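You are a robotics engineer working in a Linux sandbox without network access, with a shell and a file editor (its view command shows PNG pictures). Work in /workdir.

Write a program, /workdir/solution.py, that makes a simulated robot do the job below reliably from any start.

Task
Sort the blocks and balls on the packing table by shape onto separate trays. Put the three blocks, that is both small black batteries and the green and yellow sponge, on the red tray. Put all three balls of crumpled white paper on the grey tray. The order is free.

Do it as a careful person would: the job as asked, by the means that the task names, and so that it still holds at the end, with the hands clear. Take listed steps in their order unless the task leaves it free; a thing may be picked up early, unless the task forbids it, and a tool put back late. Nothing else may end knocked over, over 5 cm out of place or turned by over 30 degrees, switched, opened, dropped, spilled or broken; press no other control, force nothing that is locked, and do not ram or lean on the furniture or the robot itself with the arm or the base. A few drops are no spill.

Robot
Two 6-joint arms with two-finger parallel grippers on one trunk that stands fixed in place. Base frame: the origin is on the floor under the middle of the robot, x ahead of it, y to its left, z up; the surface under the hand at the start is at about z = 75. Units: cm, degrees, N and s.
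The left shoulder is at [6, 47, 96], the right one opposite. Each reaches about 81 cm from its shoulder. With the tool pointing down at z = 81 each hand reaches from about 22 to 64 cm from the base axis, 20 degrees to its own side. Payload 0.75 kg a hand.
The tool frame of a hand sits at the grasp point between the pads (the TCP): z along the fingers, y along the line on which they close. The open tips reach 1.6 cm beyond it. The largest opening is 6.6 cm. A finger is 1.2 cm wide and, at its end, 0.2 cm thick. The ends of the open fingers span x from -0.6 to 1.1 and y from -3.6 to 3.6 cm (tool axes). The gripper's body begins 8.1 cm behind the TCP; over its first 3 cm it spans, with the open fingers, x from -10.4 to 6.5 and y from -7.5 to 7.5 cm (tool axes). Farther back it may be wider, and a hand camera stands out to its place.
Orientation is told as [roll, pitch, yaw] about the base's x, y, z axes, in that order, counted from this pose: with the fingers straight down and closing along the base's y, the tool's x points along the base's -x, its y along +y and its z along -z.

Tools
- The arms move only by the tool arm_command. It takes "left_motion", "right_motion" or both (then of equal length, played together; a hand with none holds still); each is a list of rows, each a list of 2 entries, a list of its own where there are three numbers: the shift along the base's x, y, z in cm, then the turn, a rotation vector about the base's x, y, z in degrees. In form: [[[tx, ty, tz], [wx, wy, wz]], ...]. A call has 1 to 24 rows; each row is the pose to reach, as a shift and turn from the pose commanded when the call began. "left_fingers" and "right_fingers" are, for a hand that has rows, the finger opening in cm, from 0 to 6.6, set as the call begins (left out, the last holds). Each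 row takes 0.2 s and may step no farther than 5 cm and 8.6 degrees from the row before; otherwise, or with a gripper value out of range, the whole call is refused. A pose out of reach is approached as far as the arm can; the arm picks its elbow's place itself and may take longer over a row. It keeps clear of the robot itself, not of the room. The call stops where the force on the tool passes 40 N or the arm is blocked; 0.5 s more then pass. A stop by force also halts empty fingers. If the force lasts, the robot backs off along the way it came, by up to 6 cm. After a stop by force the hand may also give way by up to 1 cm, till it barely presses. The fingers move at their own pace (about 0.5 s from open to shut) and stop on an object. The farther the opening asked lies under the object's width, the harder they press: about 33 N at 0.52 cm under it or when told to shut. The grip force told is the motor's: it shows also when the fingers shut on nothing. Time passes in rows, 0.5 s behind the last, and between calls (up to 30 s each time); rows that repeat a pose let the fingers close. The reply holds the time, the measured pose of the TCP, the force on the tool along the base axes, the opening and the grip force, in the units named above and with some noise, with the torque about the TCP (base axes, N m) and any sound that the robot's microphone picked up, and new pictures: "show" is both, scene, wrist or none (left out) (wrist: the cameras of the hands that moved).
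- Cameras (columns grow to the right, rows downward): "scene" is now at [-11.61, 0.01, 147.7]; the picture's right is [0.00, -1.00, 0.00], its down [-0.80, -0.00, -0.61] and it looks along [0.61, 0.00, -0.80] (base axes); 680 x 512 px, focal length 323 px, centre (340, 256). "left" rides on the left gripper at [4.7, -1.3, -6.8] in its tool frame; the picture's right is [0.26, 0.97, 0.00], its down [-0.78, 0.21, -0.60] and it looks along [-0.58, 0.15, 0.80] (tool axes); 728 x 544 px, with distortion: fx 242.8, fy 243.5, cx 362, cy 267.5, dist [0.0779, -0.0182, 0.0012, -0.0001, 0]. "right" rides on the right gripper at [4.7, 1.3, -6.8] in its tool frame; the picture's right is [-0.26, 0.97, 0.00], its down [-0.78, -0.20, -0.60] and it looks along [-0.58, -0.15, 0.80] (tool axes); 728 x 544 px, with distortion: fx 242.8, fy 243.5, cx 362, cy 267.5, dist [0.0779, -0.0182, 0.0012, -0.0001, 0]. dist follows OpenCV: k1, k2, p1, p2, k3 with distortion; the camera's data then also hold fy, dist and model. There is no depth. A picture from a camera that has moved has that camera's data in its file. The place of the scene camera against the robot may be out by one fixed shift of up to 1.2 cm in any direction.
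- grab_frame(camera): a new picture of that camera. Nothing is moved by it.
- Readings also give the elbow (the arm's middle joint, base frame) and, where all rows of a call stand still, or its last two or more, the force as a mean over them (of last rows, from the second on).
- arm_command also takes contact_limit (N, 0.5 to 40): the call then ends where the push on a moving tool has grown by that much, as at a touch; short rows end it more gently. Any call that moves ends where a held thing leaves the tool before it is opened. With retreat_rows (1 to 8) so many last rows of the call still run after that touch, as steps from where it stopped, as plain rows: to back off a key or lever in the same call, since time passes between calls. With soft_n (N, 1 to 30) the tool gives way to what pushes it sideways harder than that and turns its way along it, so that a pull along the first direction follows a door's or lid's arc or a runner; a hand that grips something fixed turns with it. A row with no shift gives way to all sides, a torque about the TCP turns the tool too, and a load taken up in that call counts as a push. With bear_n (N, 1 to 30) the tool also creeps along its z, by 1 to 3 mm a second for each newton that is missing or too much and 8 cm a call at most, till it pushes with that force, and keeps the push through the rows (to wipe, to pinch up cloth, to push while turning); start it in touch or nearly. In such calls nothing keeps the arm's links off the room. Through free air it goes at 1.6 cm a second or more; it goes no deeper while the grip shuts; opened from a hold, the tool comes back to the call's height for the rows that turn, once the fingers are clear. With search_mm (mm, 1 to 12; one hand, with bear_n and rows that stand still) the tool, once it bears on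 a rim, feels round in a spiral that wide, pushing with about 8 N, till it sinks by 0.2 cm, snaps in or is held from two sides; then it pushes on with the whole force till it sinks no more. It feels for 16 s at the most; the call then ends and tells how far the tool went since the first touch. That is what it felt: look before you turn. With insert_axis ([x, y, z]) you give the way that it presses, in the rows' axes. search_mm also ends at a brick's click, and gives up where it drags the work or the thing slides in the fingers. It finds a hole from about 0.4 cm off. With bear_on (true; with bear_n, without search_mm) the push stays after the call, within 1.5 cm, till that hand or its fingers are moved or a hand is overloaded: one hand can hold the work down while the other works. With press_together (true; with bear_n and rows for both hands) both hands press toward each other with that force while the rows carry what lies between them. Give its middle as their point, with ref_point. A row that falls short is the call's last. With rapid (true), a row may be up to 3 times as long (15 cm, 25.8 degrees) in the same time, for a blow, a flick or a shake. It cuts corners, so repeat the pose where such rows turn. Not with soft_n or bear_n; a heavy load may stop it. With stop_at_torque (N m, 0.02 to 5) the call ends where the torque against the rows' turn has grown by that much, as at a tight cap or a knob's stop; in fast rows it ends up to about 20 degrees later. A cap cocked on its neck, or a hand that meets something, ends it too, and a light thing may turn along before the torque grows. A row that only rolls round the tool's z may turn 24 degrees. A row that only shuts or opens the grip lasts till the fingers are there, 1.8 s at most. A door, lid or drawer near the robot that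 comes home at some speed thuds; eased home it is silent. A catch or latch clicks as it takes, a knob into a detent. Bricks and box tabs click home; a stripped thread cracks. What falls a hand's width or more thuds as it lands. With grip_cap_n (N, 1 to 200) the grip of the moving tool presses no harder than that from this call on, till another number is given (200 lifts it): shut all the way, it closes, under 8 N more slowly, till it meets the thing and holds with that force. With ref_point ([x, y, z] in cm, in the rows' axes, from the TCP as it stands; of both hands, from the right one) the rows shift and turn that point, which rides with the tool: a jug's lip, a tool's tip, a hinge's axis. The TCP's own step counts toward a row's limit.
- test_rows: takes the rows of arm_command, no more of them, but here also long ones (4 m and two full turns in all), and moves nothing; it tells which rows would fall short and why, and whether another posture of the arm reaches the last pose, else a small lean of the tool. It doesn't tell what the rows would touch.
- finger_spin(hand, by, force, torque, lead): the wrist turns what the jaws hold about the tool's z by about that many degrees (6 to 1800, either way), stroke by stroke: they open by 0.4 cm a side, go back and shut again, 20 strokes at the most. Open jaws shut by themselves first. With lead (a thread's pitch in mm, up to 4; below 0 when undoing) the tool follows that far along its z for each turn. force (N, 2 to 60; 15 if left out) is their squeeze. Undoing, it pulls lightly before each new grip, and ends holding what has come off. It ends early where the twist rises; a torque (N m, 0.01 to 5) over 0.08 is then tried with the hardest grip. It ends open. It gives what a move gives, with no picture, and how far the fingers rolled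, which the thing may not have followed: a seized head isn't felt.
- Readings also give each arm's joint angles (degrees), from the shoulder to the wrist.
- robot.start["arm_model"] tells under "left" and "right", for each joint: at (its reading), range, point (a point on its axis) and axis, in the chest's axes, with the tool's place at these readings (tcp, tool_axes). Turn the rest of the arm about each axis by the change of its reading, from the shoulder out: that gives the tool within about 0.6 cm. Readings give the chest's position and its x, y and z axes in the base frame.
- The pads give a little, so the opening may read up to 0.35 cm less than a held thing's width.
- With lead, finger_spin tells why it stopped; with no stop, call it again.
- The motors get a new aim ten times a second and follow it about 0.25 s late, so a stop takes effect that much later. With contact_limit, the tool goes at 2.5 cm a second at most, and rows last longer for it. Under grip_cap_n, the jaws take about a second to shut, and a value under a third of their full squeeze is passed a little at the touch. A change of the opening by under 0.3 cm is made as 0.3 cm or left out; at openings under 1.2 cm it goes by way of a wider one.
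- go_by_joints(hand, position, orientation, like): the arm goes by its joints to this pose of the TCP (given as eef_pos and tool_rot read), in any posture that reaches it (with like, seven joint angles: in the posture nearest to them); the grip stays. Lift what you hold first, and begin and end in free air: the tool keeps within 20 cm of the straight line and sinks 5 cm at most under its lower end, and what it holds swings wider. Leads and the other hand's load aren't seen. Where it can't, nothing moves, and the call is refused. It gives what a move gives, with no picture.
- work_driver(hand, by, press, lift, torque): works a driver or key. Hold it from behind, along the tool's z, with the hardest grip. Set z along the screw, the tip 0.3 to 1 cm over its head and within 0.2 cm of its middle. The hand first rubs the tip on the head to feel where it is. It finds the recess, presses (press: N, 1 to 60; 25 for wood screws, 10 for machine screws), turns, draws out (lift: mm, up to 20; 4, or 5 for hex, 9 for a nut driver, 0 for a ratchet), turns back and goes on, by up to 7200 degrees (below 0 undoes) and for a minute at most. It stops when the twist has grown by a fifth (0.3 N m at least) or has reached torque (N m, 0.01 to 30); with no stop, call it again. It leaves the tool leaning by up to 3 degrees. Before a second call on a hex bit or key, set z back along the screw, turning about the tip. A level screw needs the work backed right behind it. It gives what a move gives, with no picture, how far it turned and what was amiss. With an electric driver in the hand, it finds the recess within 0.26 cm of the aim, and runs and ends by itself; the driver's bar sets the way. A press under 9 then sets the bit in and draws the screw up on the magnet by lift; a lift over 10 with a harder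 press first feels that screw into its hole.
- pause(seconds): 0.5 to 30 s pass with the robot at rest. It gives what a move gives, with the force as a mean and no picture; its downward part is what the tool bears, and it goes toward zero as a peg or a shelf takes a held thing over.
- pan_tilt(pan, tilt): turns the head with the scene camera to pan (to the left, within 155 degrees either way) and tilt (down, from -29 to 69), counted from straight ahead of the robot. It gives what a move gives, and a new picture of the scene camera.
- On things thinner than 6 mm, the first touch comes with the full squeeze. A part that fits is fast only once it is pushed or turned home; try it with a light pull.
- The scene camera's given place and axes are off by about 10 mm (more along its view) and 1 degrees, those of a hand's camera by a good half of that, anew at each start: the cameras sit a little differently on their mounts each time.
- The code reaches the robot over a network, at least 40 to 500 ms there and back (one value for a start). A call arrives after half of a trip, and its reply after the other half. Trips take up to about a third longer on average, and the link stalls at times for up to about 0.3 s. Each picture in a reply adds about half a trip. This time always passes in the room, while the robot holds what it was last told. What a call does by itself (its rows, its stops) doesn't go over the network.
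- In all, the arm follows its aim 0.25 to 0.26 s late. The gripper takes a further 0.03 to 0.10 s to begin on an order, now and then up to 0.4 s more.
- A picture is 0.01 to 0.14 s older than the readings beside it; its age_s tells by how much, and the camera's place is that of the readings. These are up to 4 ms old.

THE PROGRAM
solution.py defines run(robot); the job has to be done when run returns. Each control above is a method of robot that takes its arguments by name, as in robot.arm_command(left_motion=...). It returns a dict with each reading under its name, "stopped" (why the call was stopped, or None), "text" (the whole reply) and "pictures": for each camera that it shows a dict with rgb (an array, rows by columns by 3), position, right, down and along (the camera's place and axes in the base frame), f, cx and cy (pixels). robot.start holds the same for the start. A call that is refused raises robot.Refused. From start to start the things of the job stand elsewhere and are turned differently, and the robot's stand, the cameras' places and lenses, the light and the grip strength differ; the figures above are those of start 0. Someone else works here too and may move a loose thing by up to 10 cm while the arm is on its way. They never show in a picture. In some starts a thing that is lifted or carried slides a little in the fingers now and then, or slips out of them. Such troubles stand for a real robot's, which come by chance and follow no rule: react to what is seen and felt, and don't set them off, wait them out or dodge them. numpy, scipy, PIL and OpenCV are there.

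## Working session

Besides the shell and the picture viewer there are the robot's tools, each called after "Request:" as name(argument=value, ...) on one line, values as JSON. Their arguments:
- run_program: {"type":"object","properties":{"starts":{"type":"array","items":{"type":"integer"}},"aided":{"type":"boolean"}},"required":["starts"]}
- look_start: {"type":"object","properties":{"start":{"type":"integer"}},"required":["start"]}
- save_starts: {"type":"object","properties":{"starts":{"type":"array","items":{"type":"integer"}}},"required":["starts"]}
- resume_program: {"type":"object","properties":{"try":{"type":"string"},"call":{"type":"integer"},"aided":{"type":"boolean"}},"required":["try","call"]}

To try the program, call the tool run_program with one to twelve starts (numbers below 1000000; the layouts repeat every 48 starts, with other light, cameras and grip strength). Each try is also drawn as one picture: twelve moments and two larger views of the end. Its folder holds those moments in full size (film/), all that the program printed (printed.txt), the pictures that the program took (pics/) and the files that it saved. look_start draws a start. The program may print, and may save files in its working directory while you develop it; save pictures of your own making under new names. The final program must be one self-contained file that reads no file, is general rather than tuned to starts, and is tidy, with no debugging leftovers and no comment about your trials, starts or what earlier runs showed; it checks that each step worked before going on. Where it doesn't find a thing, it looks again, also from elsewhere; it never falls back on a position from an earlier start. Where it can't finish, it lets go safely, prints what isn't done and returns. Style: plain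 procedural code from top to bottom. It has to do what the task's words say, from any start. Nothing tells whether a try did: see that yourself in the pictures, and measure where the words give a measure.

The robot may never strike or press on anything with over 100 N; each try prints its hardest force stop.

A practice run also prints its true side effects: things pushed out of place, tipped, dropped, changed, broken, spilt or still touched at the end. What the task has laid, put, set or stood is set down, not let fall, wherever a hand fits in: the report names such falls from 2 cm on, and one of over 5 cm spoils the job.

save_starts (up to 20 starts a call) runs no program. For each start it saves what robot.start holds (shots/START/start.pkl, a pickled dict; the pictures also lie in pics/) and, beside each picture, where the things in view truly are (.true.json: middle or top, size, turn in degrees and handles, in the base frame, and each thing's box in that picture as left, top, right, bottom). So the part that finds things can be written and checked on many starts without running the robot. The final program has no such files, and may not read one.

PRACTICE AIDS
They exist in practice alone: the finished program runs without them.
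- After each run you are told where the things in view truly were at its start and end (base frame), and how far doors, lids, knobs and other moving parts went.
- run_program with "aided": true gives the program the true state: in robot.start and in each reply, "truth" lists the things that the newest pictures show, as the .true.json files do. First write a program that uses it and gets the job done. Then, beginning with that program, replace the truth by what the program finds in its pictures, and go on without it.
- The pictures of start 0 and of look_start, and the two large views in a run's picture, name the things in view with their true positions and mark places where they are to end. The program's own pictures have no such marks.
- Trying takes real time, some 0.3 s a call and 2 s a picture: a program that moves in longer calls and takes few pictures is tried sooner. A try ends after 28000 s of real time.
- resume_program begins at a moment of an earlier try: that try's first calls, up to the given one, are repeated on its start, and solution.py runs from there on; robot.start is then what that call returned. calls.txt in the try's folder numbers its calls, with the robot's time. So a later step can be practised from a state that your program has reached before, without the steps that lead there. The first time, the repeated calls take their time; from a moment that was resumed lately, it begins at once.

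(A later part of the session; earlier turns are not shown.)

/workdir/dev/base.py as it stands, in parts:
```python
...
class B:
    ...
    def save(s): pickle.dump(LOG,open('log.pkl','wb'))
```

View /tmp/s1108.png

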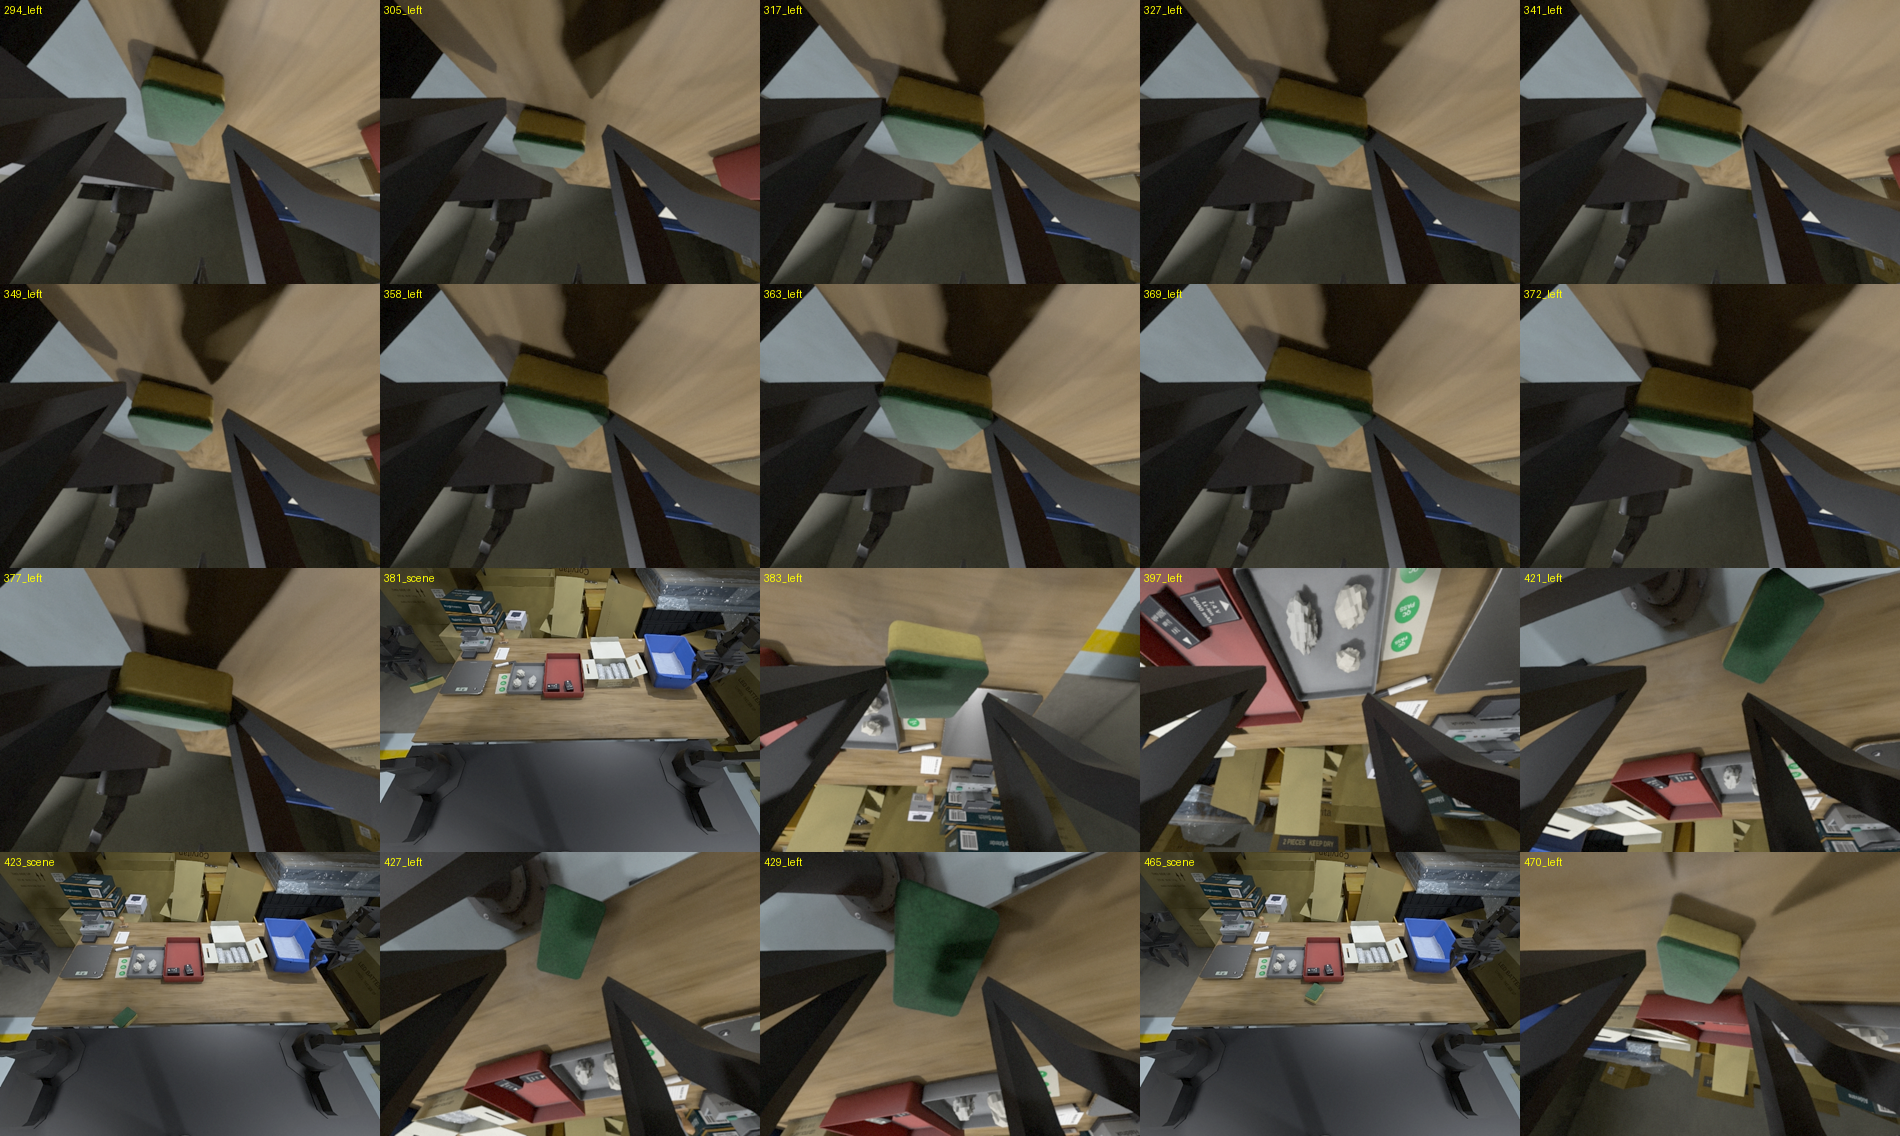

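```bash
cd /workdir && cat parts/0_head.py parts/a_camera.py; cat dev/build.sh; ls dev
```

```text
"""Sort the blocks onto the red tray and the paper balls onto the grey tray.

Each round looks at the table with the scene camera, plans one transfer, homes in on
the thing with the hand's camera, and sets it down by feel. Units: cm, degrees, N.
"""
import contextlib
import itertools

import cv2
import numpy as np
from scipy import ndimage
from scipy.optimize import least_squares, minimize
from scipy.spatial.transform import Rotation

# The work. "round" is the radius of a thing's corners, "force" the grip to hold it with.
TABLE = 75.0
TRAYS = {"red": {"size": (34.0, 22.0), "top": 80.0, "round": 0.0},
         "grey": {"size": (24.0, 20.0), "top": 78.0, "round": 0.0}}
TRAY_FLOOR = 0.35
PER_TRAY = 3
KINDS = {"sponge": {"count": 1, "size": (9.0, 6.0), "top": 78.2, "round": 0.5, "tray": "red", "force": 8},
         "sponge on edge": {"count": 1, "size": (9.0, 3.2), "top": 81.3, "round": 0.5, "tray": "red", "force": 8},
         "battery": {"count": 2, "size": (7.0, 4.0), "top": 78.0, "round": 0.0, "tray": "red", "force": 20},
         "long ball": {"count": 1, "size": (9.0, 5.0), "top": 79.0, "round": 2.3, "tray": "grey", "force": 10},
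         "ball": {"count": 2, "size": (5.5, 5.2), "top": 79.5, "round": 2.5, "tray": "grey", "force": 10}}

# The robot. Points of the hand are in tool axes, those of a finger from its inner face.
HANDS = {"left": 1, "right": -1}
SHOULDER = np.array([6.0, 47.0, 96.0])
ARM_LENGTH, REACH, EASY_REACH, WRIST = 60.6, 59.0, 56.3, 20.0
DECK_EDGE, DECK_TOP = 18.0, 83.5
OPEN = 6.6
UP = np.array([0.0, 0.0, 1.0])
DOWN = np.diag([-1.0, 1.0, -1.0])
FINGER_EDGES = (((1.3, 1.29, -0.9), (0.8, 0.19, 1.6), 14),
                ((0.8, 0.0, 1.6), (-0.19, 0.0, 1.6), 5),
                ((-0.19, 0.0, 1.6), (-1.28, 0.3, -1.4), 14))
FINGER = np.vstack([np.linspace(*ends, 4) for ends in (
    ((-0.4, 0.2, 1.6), (-1.0, 1.0, -0.5)), ((-1.2, 1.2, -1.2), (-2.4, 2.0, -4.5)),
    ((0.9, 0.2, 1.6), (1.3, 1.1, -0.5)), ((1.6, 1.4, -1.3), (2.9, 2.1, -4.0)))])
BODY = np.array([(x, y, -6.8) for x in (-2.5, 2.5) for y in (-7.5, 7.5)]
                + [(x, y, z) for x, z in ((5.0, -6.7), (6.5, -7.7), (-10.4, -8.1), (-7.0, -8.1))
                   for y in (-2.0, 2.0)] + [(4.0, 0.0, -9.5)])

# The moves.
GRIP_HEIGHT = 77.5
DIP, PAD_MIDDLE = 0.3, 0.25
CARRY_HEIGHT = 86.0
LOOK_BACK = 11.0
END_GRIP, SHALLOW_GRIP, RUN_UP, SKIM, SHOVE = 2.4, 3.3, 8.0, 1.4, 3.5
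LEANS = np.arange(-10.0, 40.1, 2.0)
RELAY_COST = 3.0
TOO_COSTLY = 60.0
TRIES, TRIES_IN_TRAY = 8, 2
ROUNDS = 30


# ---------------------------------------------------------------- cameras

def camera_of(picture, mount=np.zeros(6)):
    """A picture with its lens and pose. mount corrects the pose: a shift in cm
    and a turn in degrees, both along the camera's own axes."""
    axes = np.array([picture["right"], picture["down"], picture["along"]], float)
    fx, fy = picture["f"], picture.get("fy", picture["f"])
    return {"rgb": picture["rgb"],
            "lens": np.array([[fx, 0, picture["cx"]], [0, fy, picture["cy"]], [0, 0, 1.0]]),
            "dist": np.array(picture.get("dist", np.zeros(5)), float),
            "at": np.array(picture["position"], float) + mount[:3] @ axes,
            "axes": Rotation.from_rotvec(mount[3:], degrees=True).as_matrix() @ axes}


def project(cam, points):
    """Pixels of points (..., 3); far outside the picture for those out of view."""
    local = (np.asarray(points, float) - cam["at"]) @ cam["axes"].T
    depth = np.maximum(local[..., 2], 1e-3)
    x, y = local[..., 0] / depth, local[..., 1] / depth
    r2 = x * x + y * y
    k1, k2, p1, p2 = cam["dist"][:4]
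    gain = 1 + k1 * r2 + k2 * r2 * r2
    bent = np.stack([x * gain + 2 * p1 * x * y + p2 * (r2 + 2 * x * x),
                     y * gain + 2 * p2 * x * y + p1 * (r2 + 2 * y * y)], -1)
    pixels = bent * np.diag(cam["lens"])[:2] + cam["lens"][:2, 2]
    return np.where((r2 < 3.4)[..., None], pixels, -1000.0)


def sample(image, pixels):
    return ndimage.map_coordinates(image, [pixels[..., 1], pixels[..., 0]], order=1, mode="nearest")


def find_edges(image, pixels, normals, reach):
    """The steepest rise of the image along each normal."""
    steps = np.arange(-reach - 1, reach + 1.01, 0.25)
    profile = sample(image, pixels[:, None] + normals[:, None] * steps[:, None])
    rise = profile[:, 8:] - profile[:, :-8]
    return pixels + normals * steps[4:-4][rise.argmax(1)][:, None]


def finger_outline(cam, tcp, axes, opening=OPEN):
    """Pixels and outward normals along the outline of the fingers' ends."""
    pixels, normals = [], []
    for side in (1, -1):
        for start, end, count in FINGER_EDGES:
            line = np.linspace(start, end, count + 2)[1:-1] + [0, opening / 2, 0]
            seen = project(cam, tcp + (line * [1, side, 1]) @ axes.T)
            along = np.gradient(seen, axis=-2)
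            along /= np.linalg.norm(along, axis=-1, keepdims=True) + 1e-9
            pixels.append(seen)
            normals.append(along[..., ::-1] * [-side, side])
    return np.concatenate(pixels, -2), np.concatenate(normals, -2)


def fit_mount(pictures, tcp, axes):
    """How a hand's camera really sits on the hand, given the hand's pose in the first of some pictures.
    In their mean only the dark fingers stay sharp."""
    brightness = np.log(cv2.GaussianBlur(np.mean([picture["rgb"] for picture in pictures], (0, 3)), (0, 0), 1.0) + 30)

    def outline(mount):
        return finger_outline(camera_of(pictures[0], mount), tcp, axes)

    def contrast(pixels, normals, reach):
        step = sample(brightness, pixels + reach * normals) - sample(brightness, pixels - reach * normals)
        return np.clip(step, -1, 0.5).sum(-1)

    def refined(mount):
        for reach in (7, 5, 3):
            pixels, normals = outline(mount)
            edges = find_edges(brightness, pixels, normals, reach)
            mount = least_squares(lambda m: np.r_[((outline(m)[0] - edges) * normals).sum(1), m],
                                  mount, loss="cauchy", f_scale=0.8).x
        return mount

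    cam, mounts = camera_of(pictures[0]), []
    for depth in np.arange(-3, 3.1, 0.5):
        shifts = at_height(grid(-2, 2, -2, 2, 0.12).reshape(-1, 2), depth)
        scores = contrast(*finger_outline({**cam, "at": cam["at"] + shifts[:, None] @ cam["axes"]}, tcp, axes), 4)
        mounts.append((scores.max(), np.r_[shifts[scores.argmax()], 0, 0, 0]))
    mounts = [refined(mount) for _, mount in sorted(mounts, key=lambda pair: -pair[0])[:4]]
    return max(mounts, key=lambda mount: contrast(*outline(mount), 2))


def finger_mask(cam, tcp, axes, opening):
    """The pixels that the fingers, and the hand behind them, may cover."""
    height, width = cam["rgb"].shape[:2]
    mask = np.zeros((height, width), np.uint8)
    outlines = sorted(np.split(finger_outline(cam, tcp, axes, opening)[0], 2), key=lambda line: line[:, 0].mean())
    for outline, side in zip(outlines, (0, width)):
        foot = outline[-1] + 4 * (outline[-1] - outline[-8])
        polygon = np.vstack([outline, foot, (side, height + 200), (side, outline[0, 1] - 25)])
        cv2.fillPoly(mask, [polygon.round().astype(np.int32)], 1)
    return morph(mask, cv2.MORPH_DILATE, disc(3))

cd /workdir; cat parts/0_head.py parts/a_camera.py parts/b_see.py parts/c_plan.py parts/d_move.py > dev/sol.py
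if [ "$1" = final ]; then cp dev/sol.py solution.py; else sed '/ahead, aside, below = np.array/r dev/slide_line.txt' dev/sol.py > solution.py; cat dev/wrap.py >> solution.py; fi; python3 -m py_compile solution.py
all4.sh
base.py
build.sh
c1.py
c2.py
c3.py
c4.py
c5.py
cam.py
e1.py
e2.py
e3.py
e4.py
e5.py
e6.py
e7.py
e8.py
e9.py
ed.py
ev.py
g.png
g1.py
grid.py
h.png
lib.py
m0.png
m1.png
m1.py
m2.py
m3.py
m4.py
map.py
mont.py
mv.py
nom.pkl
p1.py
p2.py
p3.py
pe.py
pics.py
pp.sh
rows.pkl
s1.py
s2.py
s3.py
s4.py
s5.py
s6.py
s7.py
s8.py
s9.py
sl.py
slide_line.txt
sol.py
sol_prev.py
sv.py
t1.py
t2.py
t3.py
t4.py
t5.py
t6.py
t7.py
t8.py
tab.py
tr.sh
u1.py
u2.py
u3.py
u4.py
u5.py
u6.py
u7.py
u8.py
u9.py
v1.py
v10.py
v11.py
v12.py
v2.py
v3.py
v4.py
v5.py
v6.py
v7.py
v8.py
v9.py
wrap.py
x1.py
x10.py
x11.py
x12.py
x13.py
x14.py
x15.py
x16.py
x17.py
x18.py
x19.py
x2.py
x3.py
x4.py
x5.py
x6.py
x7.py
x8.py
x9.py
y0.py
y1.py
y2.py
y3.py
z1.py
z2.py
z3.py
z4.py
z5.py
z6.py
z7.py
z8.py
```

```bash
cd /workdir && for d in runs/088_* runs/089_* runs/090_* runs/091_*; do printf "%s:%s/%s " ${d##*start} $(ls $d/pics | grep -c scene.png) $(ls $d/pics | grep -c png); done; echo; cat dev/wrap.py; cat dev/slide_line.txt; cat dev/ed.py
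```

```text
1082:11/42 1083:11/41 1084:10/51 1085:10/59 1086:10/38 1087:10/44 1088:10/38 1089:11/41 1090:10/39 1091:11/61 1092:12/49 1093:10/39 1094:10/38 1095:11/52 1096:11/42 1097:10/40 1098:10/45 1099:10/40 1100:10/46 1101:11/50 1102:10/39 1103:12/44 1104:10/59 1105:11/40 1106:10/48 1107:10/49 1108:14/104 1109:10/39 1110:10/39 1111:13/45 1112:11/41 1113:11/42 1114:10/38 1115:11/42 1116:10/43 1117:10/40 1118:10/48 1119:10/39 1120:11/41 1121:10/28 1122:10/39 1123:11/42 1124:12/44 1125:11/64 1126:11/40 1127:11/41 1128:11/70 1129:11/50 


# ---- development logging
import pickle as _pickle, traceback as _tb
_run=run; _LOG=[]; _TXT=[]
def _say(*a): _TXT.append(' '.join(str(x) for x in a))
def _r(v,n=1): return np.round(np.array(v,float),n).tolist()
class _Robot:
    def __init__(s,r): s._r=r; s.start=r.start; s.Refused=r.Refused; s.n=0; s.last=r.start; s._keep('start',{},r.start)
    def _keep(s,name,k,rep):
        d={a:b for a,b in rep.items() if a not in('pictures',)}
        d['pictures']={c:{**{a:b for a,b in p.items() if a!='rgb'},'png':cv2.imencode('.png',p['rgb'])[1]} for c,p in rep.get('pictures',{}).items()}
        _LOG.append((name,k,d))
    def __getattr__(s,name):
        def f(**k):
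            rep=getattr(s._r,name)(**k); s.n+=1; s._keep(name,k,rep)
            if name=='arm_command':
                h='left' if 'left_motion' in k else 'right'; m=k[h+'_motion']
                _say(f'  #{len(_LOG)-1}',h[0],len(m),_r(m[-1][0]),{a:b for a,b in k.items() if 'motion' not in a} or '','->',_r(rep[h+'_eef_pos'],2),_r(turn_of({'reply':rep},h),0),'F',_r(rep[h+'_wrist_force'],0),'w',rep[h+'_width'],rep[h+'_grasp_force'],rep['stopped'] or '',[l for l in rep['text'].split('\n') if 'sound' in l.lower() or 'heard' in l.lower()] or '')
            else: _say(f'  #{len(_LOG)-1}',name,k)
            return rep
        return f
def _th(t): return t and f"{t['kind']}{_r(t['at'],2)}y{wrap(t['yaw'],180):.0f} s{t['sure']:.1f} v{t['shown']:.2f} c{t['covered']:.0f}/{t['clash']:.0f}"
def _hook(name,fmt):
    g=globals()[name]
    def f(*a,**k):
        o=g(*a,**k); _say(name.upper(),fmt(o,a)); return o
    globals()[name]=f
_hook('plan',lambda w,a:w and f"{_th(w['thing'])} {w['hand']} via={w['via']} o{w['offset']} cost {w['cost']:.1f} grip {_r(w['grip'],0)} put {_r(w['put'][0])} {_r(w['put'][1],0)}")
_hook('sight',lambda t,a:_th(t))
_sv=lambda o,a:o and ({n:_r([*t['at'],t['yaw']]) for n,t in o['trays'].items()},len(o['fixed']),'todo',[_th(t) for t in o['todo']],'done',[_th(t) for t in o['done']])
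_hook('survey',_sv); _hook('search',_sv)
_hook('fit_mount',lambda o,a:_r(o,2))
_hook('align_scene',lambda o,a:(o,_r(scene_shift(a[0]),2)))
_hook('realign_scene',lambda o,a:(_r(a[0]['shifts'][-1],2),_r(scene_shift(a[0]),2),_r(a[1]['put'][0],2)))
_hook('home_in',lambda o,a:o and (_r(o[0]['at'],2),_r(o[1],0)))
def _true(job,hand):
    t=[t for t in _LOG[-1][2].get('truth',[]) if t['name']=='sponge']
    return t and (t[0]['centre'],round(measure(np.array(t[0]['corners'])[:,:2])[1]),t[0]['top_z'])
_hook('sink',lambda o,a:round(o,2)); _hook('carry',lambda o,a:o)
_hook('take',lambda o,a:o and (_r(o[0],2),_r(o[1],0))); _hook('set_down',lambda o,a:o)
def run(robot):
    try: _run(_Robot(robot))
    except Exception: _say(_tb.format_exc()); print(_tb.format_exc()[-600:])
    _pickle.dump(_LOG,open('log.pkl','wb')); open('trace.txt','w').write('\n'.join(_TXT)+'\n')
_cmd=command
def command(job,hand,rows,fingers=None,**o):
    r=_cmd(job,hand,rows,fingers,**o)
    if job.get('watch'):
        t=[t for t in job['reply'].get('truth',[]) if t['name']=='sponge']
        if t: _say('WATCH',_r(t[0]['centre'],2),'top',t[0].get('top_z'),'corners z',_r(np.array(t[0]['corners'])[:,2],1))
    return r
_sd=set_down
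def set_down(job,view,way,gripped):
    job['watch']=way['thing']['kind']=='sponge'
    r=_sd(job,view,way,gripped); job['watch']=False
    return r
        _say("SLIDE", way, _r([ahead, aside, wrap(turn[0] - turn_of(job, hand)[0]), aim, 0, (sponge["at"] - before["at"]) @ inward[:2], sponge["top"] - position(job, hand)[2]], 2), _r([sponge["covered"], sponge["clash"]]), _true(job, hand))
H,A,B,C,D=('/workdir/parts/'+x+'.py' for x in('0_head','a_camera','b_see','c_plan','d_move'))
def sub(f,a,b,n=1):
    s=open(f).read(); assert s.count(a)>=1,(f,a); open(f,'w').write(s.replace(a,b) if n==0 else s.replace(a,b,n))
def redef(f,name,text):
    import re
    s=open(f).read(); m=re.search(r'^def '+name+r'\(.*?(?=\n\n\n|\Z)',s,re.S|re.M); open(f,'w').write(s[:m.start()]+text.strip('\n')+s[m.end():])
```

```bash
cd /workdir && cat parts/c_plan.py; grep -n "def fit_sponge" -A32 parts/b_see.py; grep -n "def add_colours" -A32 parts/b_see.py
```

```text
# ---------------------------------------------------------------- planning
# The tool's turn is [yaw, lean, roll]. Leaning, the fingers point out along the yaw;
# rolling, the left finger rises. All functions here also take arrays of poses.

def wrap(angle, period=360.0):
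    return (angle + period / 2) % period - period / 2


def make_turn(yaw, lean, roll=0.0):
    return np.stack(np.broadcast_arrays(yaw, lean, roll), -1).astype(float)


def tool_axes(turn):
    """The tool's axes as the columns of a matrix."""
    along, across = (at_height(axis, 0.0) for axis in heading(turn[..., 0]))
    lean, roll = np.radians(turn[..., 1:2]), np.radians(turn[..., 2:3])
    across, up = np.cos(roll) * across + np.sin(roll) * UP, np.cos(roll) * UP - np.sin(roll) * across
    fingers = np.sin(lean) * along - np.cos(lean) * up
    return np.stack([np.cross(across, fingers), across, fingers], -1)


def backed_off(tcp, turn, distance):
    return tcp - distance * tool_axes(turn)[..., 2]


def bearing(hand, xy):
    """The yaw in which a place lies from a hand's shoulder."""
    offset = np.asarray(xy)[..., :2] - SHOULDER[:2] * [1, HANDS[hand]]
    return np.degrees(np.arctan2(offset[..., 1], offset[..., 0]))


def strain(hand, tcp, turn):
    """The cost of a pose to the arm, infinite near its joints' limits. A stretched arm costs, as the
    friction in its elbow then reads as a force large enough to stop it."""
    fingers = tool_axes(turn)[..., 2]
    wrist = tcp - WRIST * fingers
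    offset = wrist - SHOULDER * [1, HANDS[hand], 1]
    span = np.linalg.norm(offset, axis=-1)
    slope = (np.arcsin(offset[..., 2] / span) - np.arccos(np.minimum(span / ARM_LENGTH, 1)))[..., None]
    forearm = np.cos(slope) * at_height(heading(bearing(hand, wrist))[0], 0.0) + np.sin(slope) * UP
    bend = np.degrees(np.arccos(np.clip((forearm * fingers).sum(-1), -1, 1)))
    twist = wrap(turn[..., 0] - bearing(hand, wrist))
    fits = (span < REACH) & (span > 16) & (bend > 18) & (bend < 118) & (np.abs(twist) < 150)
    return np.where(fits, (np.maximum(span - EASY_REACH, 0) / 1.5) ** 2, np.inf)


def clearance(points, boxes):
    """The least distance of a set of points (..., n, 3) from the boxes."""
    least = 10.0
    for box in boxes:
        aside, above = box_distance(points[..., :2], box), points[..., 2] - box["top"]
        gap = np.hypot(np.maximum(aside, 0), np.maximum(above, 0)) + np.minimum(np.maximum(aside, above), 0)
        least = np.minimum(least, gap.min(-1))
    return least


def gap_between(first, second):
    """The gap between two boxes on the table, below zero where they overlap."""
    offset = second["at"] - first["at"]
    direct = offset / (np.linalg.norm(offset, axis=-1, keepdims=True) + 1e-9)

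    def extent(box, way):
        return box["round"] + sum(np.abs((way * axis).sum(-1)) * (size / 2 - box["round"])
                                  for axis, size in zip(heading(box["yaw"]), box["size"]))

    return np.max([np.abs((offset * way).sum(-1)) - extent(first, way) - extent(second, way)
                   for way in (direct, *heading(first["yaw"]), *heading(second["yaw"]))], 0)


def crowding(gap, wanted):
    """The cost of having less room than wanted."""
    return 4 * np.maximum(wanted - gap, 0) ** 2 + 12 * np.maximum(0.5 - gap, 0)


def finger_points(opening):
    return np.vstack([(FINGER + [0, opening / 2, 0]) * [1, side, 1] for side in (1, -1)])


def placed(points, tcp, turn):
    return tcp[..., None, :] + points @ np.swapaxes(tool_axes(turn), -1, -2)


def narrow_opening(kind):
    return min(OPEN, KINDS[kind]["size"][1] + 1.5)


def robot_boxes():
    """The robot's deck and the bases of its arms."""
    bases = [make_box(SHOULDER[:2] * [1, side], 0.0, (17, 17), 100.0) for side in HANDS.values()]
    return bases + [make_box([DECK_EDGE - 20, 0], 0.0, (40, 200), DECK_TOP)]


def fixed_boxes(trays):
    """The trays' walls, the stock that stands to the right of the trays, and the scale to their left."""
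    boxes = []
    for tray in trays.values():
        (length, width), (along, across) = tray["size"], heading(tray["yaw"])
        for offset, size in ((along * (length / 2 - 0.2), (0.4, width)), (across * (width / 2 - 0.2), (length, 0.4))):
            boxes += [make_box(tray["at"] + side * offset, tray["yaw"], size, tray["top"]) for side in (1, -1)]
    right = trays["red"]["at"][1] - trays["red"]["size"][1] / 2
    return boxes + [make_box([stock_front(trays) + 20, right - 21], 0.0, (40, 40), 81.0),
                    make_box(trays["grey"]["at"] + [8.5, 40], 0.0, (40, 40), 77.0)]


def short_of(xy, yaw, offset):
    return xy - offset * heading(yaw)[0]


def grip_point(xy, turn, offset):
    """Where the TCP goes to grip a thing, with the lower fingertip just clear of the table."""
    pads = at_height(short_of(xy, turn[..., 0], offset), GRIP_HEIGHT - 0.6)
    return backed_off(pads, turn, 0.6 + np.abs(turn[..., 2:]) / 32)


def grip_cost(hand, offset, kind, xy, turn, boxes):
    """The cost of getting the fingers round a thing and lifting it. With an offset, they slide in from its end."""
    tcp = grip_point(xy, turn, offset)
    path = [backed_off(tcp, turn, back) for back in (0, LOOK_BACK / 3, LOOK_BACK)]
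    if offset:
        path += [grip_point(xy, turn, np.sign(offset) * share * RUN_UP) for share in (0.65, 1)]
    fingers, body = (np.min([clearance(placed(points, place, turn), boxes) for place in path], 0)
                     for points in (finger_points(narrow_opening(kind)), BODY))
    path.append(at_height(tcp[..., :2], CARRY_HEIGHT))
    return crowding(fingers, 1.1) + crowding(body, 1.5) + np.max([strain(hand, place, turn) for place in path], 0)


def grip_options(hand, offset, thing, boxes):
    """For each lean, the best turn to grip a thing with and its cost. A roll lifts a finger
    clear of what stands beside the thing. A way that failed there before costs more, and so does
    sliding in where that may shove the thing toward the table's front edge."""
    kind = thing["kind"]
    yaws = thing["yaw"] + np.arange(0, 360, 15 if kind == "ball" else 180)
    rolls = (0,) if kind == "sponge" else (-20, -10, 0, 10, 20)
    turn = make_turn(*np.meshgrid(yaws, LEANS, rolls)).reshape(len(LEANS), -1, 3)
    yaw, lean, roll = np.moveaxis(turn, -1, 0)
    cost = (lean / 22) ** 2 + (roll / 11) ** 2 + 0.6 * (wrap(yaw - bearing(hand, thing["at"])) / 120) ** 2
    cost += 0.15 * np.sin(np.radians(yaw - thing["yaw"])) ** 2
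    cost += (offset < 0) * (1.5 + (np.maximum(lean, 0) / 8) ** 2)
    if offset:
        cost += crowding(thing["at"][0] + np.sign(offset) * SHOVE * np.cos(np.radians(yaw)) - thing["edge"], 4.0)
    for tried_hand, tried_turn, extra in thing["tried"]:
        cost += (tried_hand == hand) * extra * np.exp(-((wrap(turn - tried_turn) / [40, 20, 10]) ** 2).sum(-1))
    cost += grip_cost(hand, offset, kind, thing["at"], turn, boxes)
    return cost.min(1), turn[np.arange(len(LEANS)), cost.argmin(1)]


def put_options(hand, offset, kind, spots, yaws, boxes, room):
    """The ways to set a thing down on the spots, each with the lean that suits it best.
    Returns places, turns and costs."""
    xy, yaw = np.repeat(spots, len(yaws), 0), np.tile(np.array(yaws, float), len(spots))
    gap = np.min([gap_between({**KINDS[kind], "at": xy, "yaw": yaw}, box) for box in boxes], 0)
    xy, yaw, gap = xy[gap > 0.4], yaw[gap > 0.4], gap[gap > 0.4]
    leans = LEANS[LEANS >= 0]
    cost = strain(hand, at_height(short_of(xy, yaw, offset), CARRY_HEIGHT)[:, None], make_turn(yaw[:, None], leans))
    cost += (leans / 22) ** 2 + (leans / 34) ** 8
    turn, cost = make_turn(yaw, leans[cost.argmin(1)]), cost.min(1)
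    xy, turn, gap, cost = (a[np.isfinite(cost)] for a in (xy, turn, gap, cost))
    tcp = at_height(short_of(xy, turn[:, 0], offset), GRIP_HEIGHT + TRAY_FLOOR)
    cost += 0.6 * crowding(gap, room) + (wrap(turn[:, 0] - bearing(hand, xy)) / (22 if kind == "sponge" else 160)) ** 2
    cost += 0.6 * crowding(clearance(placed(finger_points(narrow_opening(kind)), tcp, turn), boxes), 1.2)
    cost += crowding(clearance(placed(BODY, tcp, turn), boxes), 1.3)
    return xy, turn, cost


def tray_options(hand, offset, thing, view):
    """The ways to set a thing down in its tray."""
    tray = view["trays"][thing["tray"]]
    length, width = tray["size"]
    local = grid(-length / 2 + 3, 6, -width / 2 + 3, width / 2 - 2.9, 0.7).reshape(-1, 2)
    boxes = view["fixed"] + view["done"]
    boxes += [other for other in view["todo"] if other is not thing and tray_under(other["at"], view["trays"])]
    return put_options(hand, offset, thing["kind"], tray["at"] + local @ np.array(heading(tray["yaw"])),
                       tray["yaw"] - HANDS[hand] * np.arange(-15, 91, 15), boxes, 2.4)


def match_leans(kind, costs, put_lean):
    """A thing comes down tilted by the change of the lean. For each put, the cheapest grip."""
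    tilt = np.abs(put_lean[:, None] - LEANS)
    scale, most = (40, 40) if kind == "ball" else (11, 16)
    cost = np.where(tilt <= most, costs + (tilt / scale) ** 2, np.inf)
    return cost.min(1), cost.argmin(1)


def obstacles(view, thing, shift=0.0):
    """What stands round a thing, shifted as the thing's own place has been corrected, and the robot.
    A tray that the thing is not in counts as solid, lest its wall be gripped along with the thing."""
    others = view["fixed"] + [other for other in view["todo"] + view["done"] if other is not thing]
    others += [tray for tray in view["trays"].values() if box_distance(thing["at"], tray) > 0]
    return [{**box, "at": box["at"] + shift} for box in others] + robot_boxes()


def transfers(thing, offsets, view):
    """The cheapest ways for a thing into its tray, about one for each spot. Where "via" is set,
    the thing has to be laid out first, by that hand and with that offset."""
    kind, boxes = thing["kind"], obstacles(view, thing)
    grips = {grasp: grip_options(*grasp, thing, boxes) for grasp in itertools.product(HANDS, offsets)}
    via = min(grips, key=lambda grasp: grips[grasp][0].min())
    best = {}
    for (hand, offset), (costs, turns) in grips.items():
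        xy, turn, cost = tray_options(hand, offset, thing, view)
        direct, index = match_leans(kind, costs, turn[:, 1])
        relayed = match_leans(kind, (LEANS / 22) ** 2, turn[:, 1])[0] + grips[via][0].min()
        relayed += RELAY_COST * (1 + 3 * thing["relayed"] + 3 * (offset < 0) + (kind == "sponge"))
        total = cost + np.minimum(direct, relayed)
        for i in np.argsort(total)[:np.sum(total < TOO_COSTLY)]:
            best.setdefault((hand, offset, *np.round(xy[i] / 1.4), round(turn[i, 0] / 30)),
                            {"thing": thing, "hand": hand, "offset": offset, "cost": total[i], "floor": TRAY_FLOOR,
                             "via": via if relayed[i] < direct[i] else None, "delay": total[i] - cost[i],
                             "grip": turns[index[i]], "put": (xy[i], turn[i])})
    return sorted(best.values(), key=lambda way: way["cost"])[:260]


def hindrance(first, second):
    """For each pair of ways, the cost of how near the first's thing and fingers come to the second's thing."""
    (xy, turn), (other_xy, other_turn) = (map(np.array, zip(*(way["put"] for way in ways))) for ways in (first, second))
    kind, other = first[0]["thing"]["kind"], second[0]["thing"]
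    gap = gap_between({**KINDS[kind], "at": xy[:, None], "yaw": turn[:, :1]},
                      {**other, "at": other_xy, "yaw": other_turn[:, 0]})
    tcp = at_height(short_of(xy, turn[:, 0], np.array([[way["offset"]] for way in first])), GRIP_HEIGHT)
    fingers = placed(finger_points(narrow_opening(kind)), tcp, turn)
    room = clearance(fingers[:, None], [{**other, "at": other_xy[:, None], "yaw": other_turn[:, :1]}])
    return 0.6 * crowding(gap, 2.2) + 0.6 * crowding(room, 1.2) + TOO_COSTLY * (gap < 0.4)


def share_tray(options):
    """One way for each thing, such that all of them fit the tray together at the least cost.
    A way's "delay" grows with the trouble that taking it first would make."""
    count = len(options)
    total = np.zeros([1] * count, np.float32)
    for i, ways in enumerate(options):
        costs = np.array([way["cost"] for way in ways], np.float32)
        total = total + np.expand_dims(costs, [k for k in range(count) if k != i])
    for i, j in itertools.combinations(range(count), 2):
        pair = np.minimum(hindrance(options[i], options[j]), hindrance(options[j], options[i]).T).astype(np.float32)
        total += np.expand_dims(pair, [k for k in range(count) if k not in (i, j)])
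    chosen = [ways[i] for ways, i in zip(options, np.unravel_index(total.argmin(), total.shape))]
    for way, other in itertools.permutations(chosen, 2):
        way["delay"] += (hindrance([other], [way]) - hindrance([way], [other])).item()
    return chosen


def relay(way, boxes):
    """A transfer that lays the thing on free table, lined up for the hand that takes it on."""
    thing, (giver, offset), taker = way["thing"], way["via"], way["hand"]
    spots = grid(28, 43, -24, 25, 1.5).reshape(-1, 2)
    xy, turn, cost = put_options(giver, offset, thing["kind"], spots, np.arange(-180, 180, 15), boxes, 3.5)
    costs, turns = grip_options(giver, offset, thing, boxes)
    direct, index = match_leans(thing["kind"], costs, turn[:, 1])
    askew = wrap(turn[:, 0] - bearing(taker, xy), 180)
    next_turn = make_turn(bearing(taker, xy) + askew, max(way["put"][1][1] - 4, 0.0))
    cost += direct + (askew / 30) ** 2
    cost += sum(grip_cost(taker, way["offset"], thing["kind"], xy + [shift, 0], next_turn, boxes) for shift in (-1, 1))
    if not (cost < TOO_COSTLY).any():
        return None
    i = cost.argmin()
    return {"thing": thing, "hand": giver, "offset": offset, "cost": cost[i], "floor": 0.0, "via": way["via"],
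            "grip": turns[index[i]], "put": (xy[i], turn[i])}


def plan(view):
    """The next transfer, or None. Things that gave trouble come last. The sponge is taken
    by an end while that can be done, all else by its middle."""
    chosen = []
    for name in view["trays"]:
        options = []
        for thing in [thing for thing in view["todo"] if thing["tray"] == name][:PER_TRAY]:
            by_end = thing["kind"] == "sponge" and len(thing["tried"]) < TRIES - 2
            options.append(by_end and transfers(thing, (END_GRIP, -END_GRIP), view) or transfers(thing, (0,), view))
        if any(options):
            chosen += share_tray([ways for ways in options if ways])
    for way in sorted(chosen, key=lambda way: (len(way["thing"]["tried"]), way["delay"])):
        way = relay(way, obstacles(view, way["thing"])) if way["via"] else way
        if way:
            return way
    return None
146:def fit_sponge(cam, sponge, near):
147-    """Follows the sponge from where it was last seen, mainly by its part near a place. Its apparent size tells
148-    its height against the hand."""
149-    (x, y), level = sponge["at"], sponge["top"]
150-    cells = grid(x - 9, x + 9, y - 9, y + 9, 0.06)
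151-    colours = top_view(cam, cam["colours"], cells, level)
152-    weight = (top_view(cam, cam["clear"], cells, level) > 0.99) * np.where(colours[..., 2] > -2.8, 1, 0.4)
153-    weight /= 1 + (np.linalg.norm(cells - near, axis=-1) / 6) ** 4
154-    own = scourer_colour(colours)
155-    return fit_body(cam, cells, level, {**sponge, "layer": 0.8}, own * weight, ~own * weight, 0.02, (1, 1), afloat=True)
156-
157-
158-def fit_tray(cam, tray, near, radius, spare=0.0):
159-    """Fits a tray to what a camera shows of it, mainly within a radius of a place. Where
160-    a thing lies at that place, its colour is not taken for the tray's within the distance to spare."""
161-    (x, y), level = tray["at"], tray["top"]
162-    cells = grid(x - 28, x + 26, y - 22, y + 22, 0.2)
163-    colours = top_view(cam, cam["colours"], cells, level)
164-    clear = top_view(cam, cam["clear"], cells, level) > 0.99
165-    distance = np.linalg.norm(cells - near, axis=-1)
166-    weight = clear / (1 + (distance / radius) ** 4)
167-    own, ground = tray_colour(colours, tray["name"]) & clear & (distance >= spare), wood_colour(colours)
168-    depth = -box_distance(cells, tray)
169-    if tray["name"] == "red":
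170-        ground |= tray_colour(colours, "grey") & (depth < 3) & (colours[..., 2] < 0.4)
171-    else:
172-        if (own & (depth > 3)).any():
173-            own &= colours[..., 2] < np.median(colours[own & (depth > 3), 2]) + 0.25
174-        own = morph(own, cv2.MORPH_OPEN, disc(2))
175-        ground |= (np.abs(colours[..., 1] + 0.03) > 0.2) & (colours[..., 2] > -1.2) & (depth < 3)
176-    return fit_body(cam, cells, level, tray, own * weight, ground * weight, 0.3, (0.7, 0.7))
177-
178-
52:def add_colours(cam, blur, clear=None):
53-    """Adds to a camera its clear pixels and three log-colour planes, counted from the wood of
54-    the table so that light and colour cast drop out: warm (red against blue), green and light."""
55-    rgb = cv2.GaussianBlur(cam["rgb"].astype(np.float32), (0, 0), blur) + 0.7
56-    red, green, blue = np.log(rgb).transpose(2, 0, 1)
57-    colours = np.dstack([red - blue, green - (red + blue) / 2, np.log(rgb.mean(2))])
58-    cam["clear"] = np.ones(red.shape, bool) if clear is None else clear
59-    table = grid(22, 62, -55, 45, 0.5)
60-    seen = top_view(cam, colours, table, TABLE)[top_view(cam, cam["clear"], table, TABLE) > 0.99]
61-    wood = seen[(seen[:, 0] > 0.25) & (np.abs(seen[:, 1] - 0.1) < 0.14)]
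62-    cam["colours"] = colours - (np.median(wood, 0) if len(wood) > 30 else [0.56, 0.11, 4.4])
63-    return cam
64-
65-
66-def cell_size(cells):
67-    return cells[1, 0, 0] - cells[0, 0, 0]
68-
69-
70-def on_level(cam, points, level):
71-    """Where the camera's rays through the points meet a level."""
72-    return cam["at"][:2] + (points[:, :2] - cam["at"][:2]) * (cam["at"][2] - level) / (cam["at"][2] - points[:, 2:])
73-
74-
75-def cover(cam, cells, level, points):
76-    """How far each cell of a top view lies within the outline of a convex body, from 0 to 1."""
77-    corners = (on_level(cam, points, level) - cells[0, 0])[:, ::-1] / cell_size(cells)
78-    hull = cv2.convexHull(np.clip(corners * 16, -1e6, 1e6).astype(np.int32))
79-    return cv2.fillConvexPoly(np.zeros(cells.shape[:2], np.uint8), hull, 255, cv2.LINE_AA, 4) / np.float32(255)
80-
81-
82-def body_of(thing):
83-    """Points of a tray's or thing's body, or of its upper layer if it has one, and of its upper face."""
84-    at, yaw, top = thing["at"], thing["yaw"], thing["top"]
```

```bash
cd /workdir && cat > dev/strips.py <<'E'
import sys,glob
from PIL import Image, ImageDraw
dirs=sys.argv[2:]
W,H=250,122
out=Image.new('RGB',(W*8,H*len(dirs)))
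for r,d in enumerate(dirs):
    fs=sorted(glob.glob(d+'/pics/*scene.png'),key=lambda f:int(f.split('/')[-1].split('_')[0]))[-8:]
    for c,f in enumerate(fs):
        im=Image.open(f).convert('RGB').crop((20,70,620,362)).resize((W,H),Image.LANCZOS).point(lambda v:int(255*(v/255)**0.75))
        ImageDraw.Draw(im).text((2,H-11),d[-4:]+' '+f.split('/')[-1][:3],fill=(255,255,0))
        out.paste(im,(c*W,r*H))
out.save(sys.argv[1])
E
python3 dev/strips.py /tmp/a.png $(for s in 1091 1092 1095 1101 1103 1111 1124 1125 1128 1129; do ls -d runs/0{88,89,90,91}_start$s 2>/dev/null; done)
```

```text
(no output)
```

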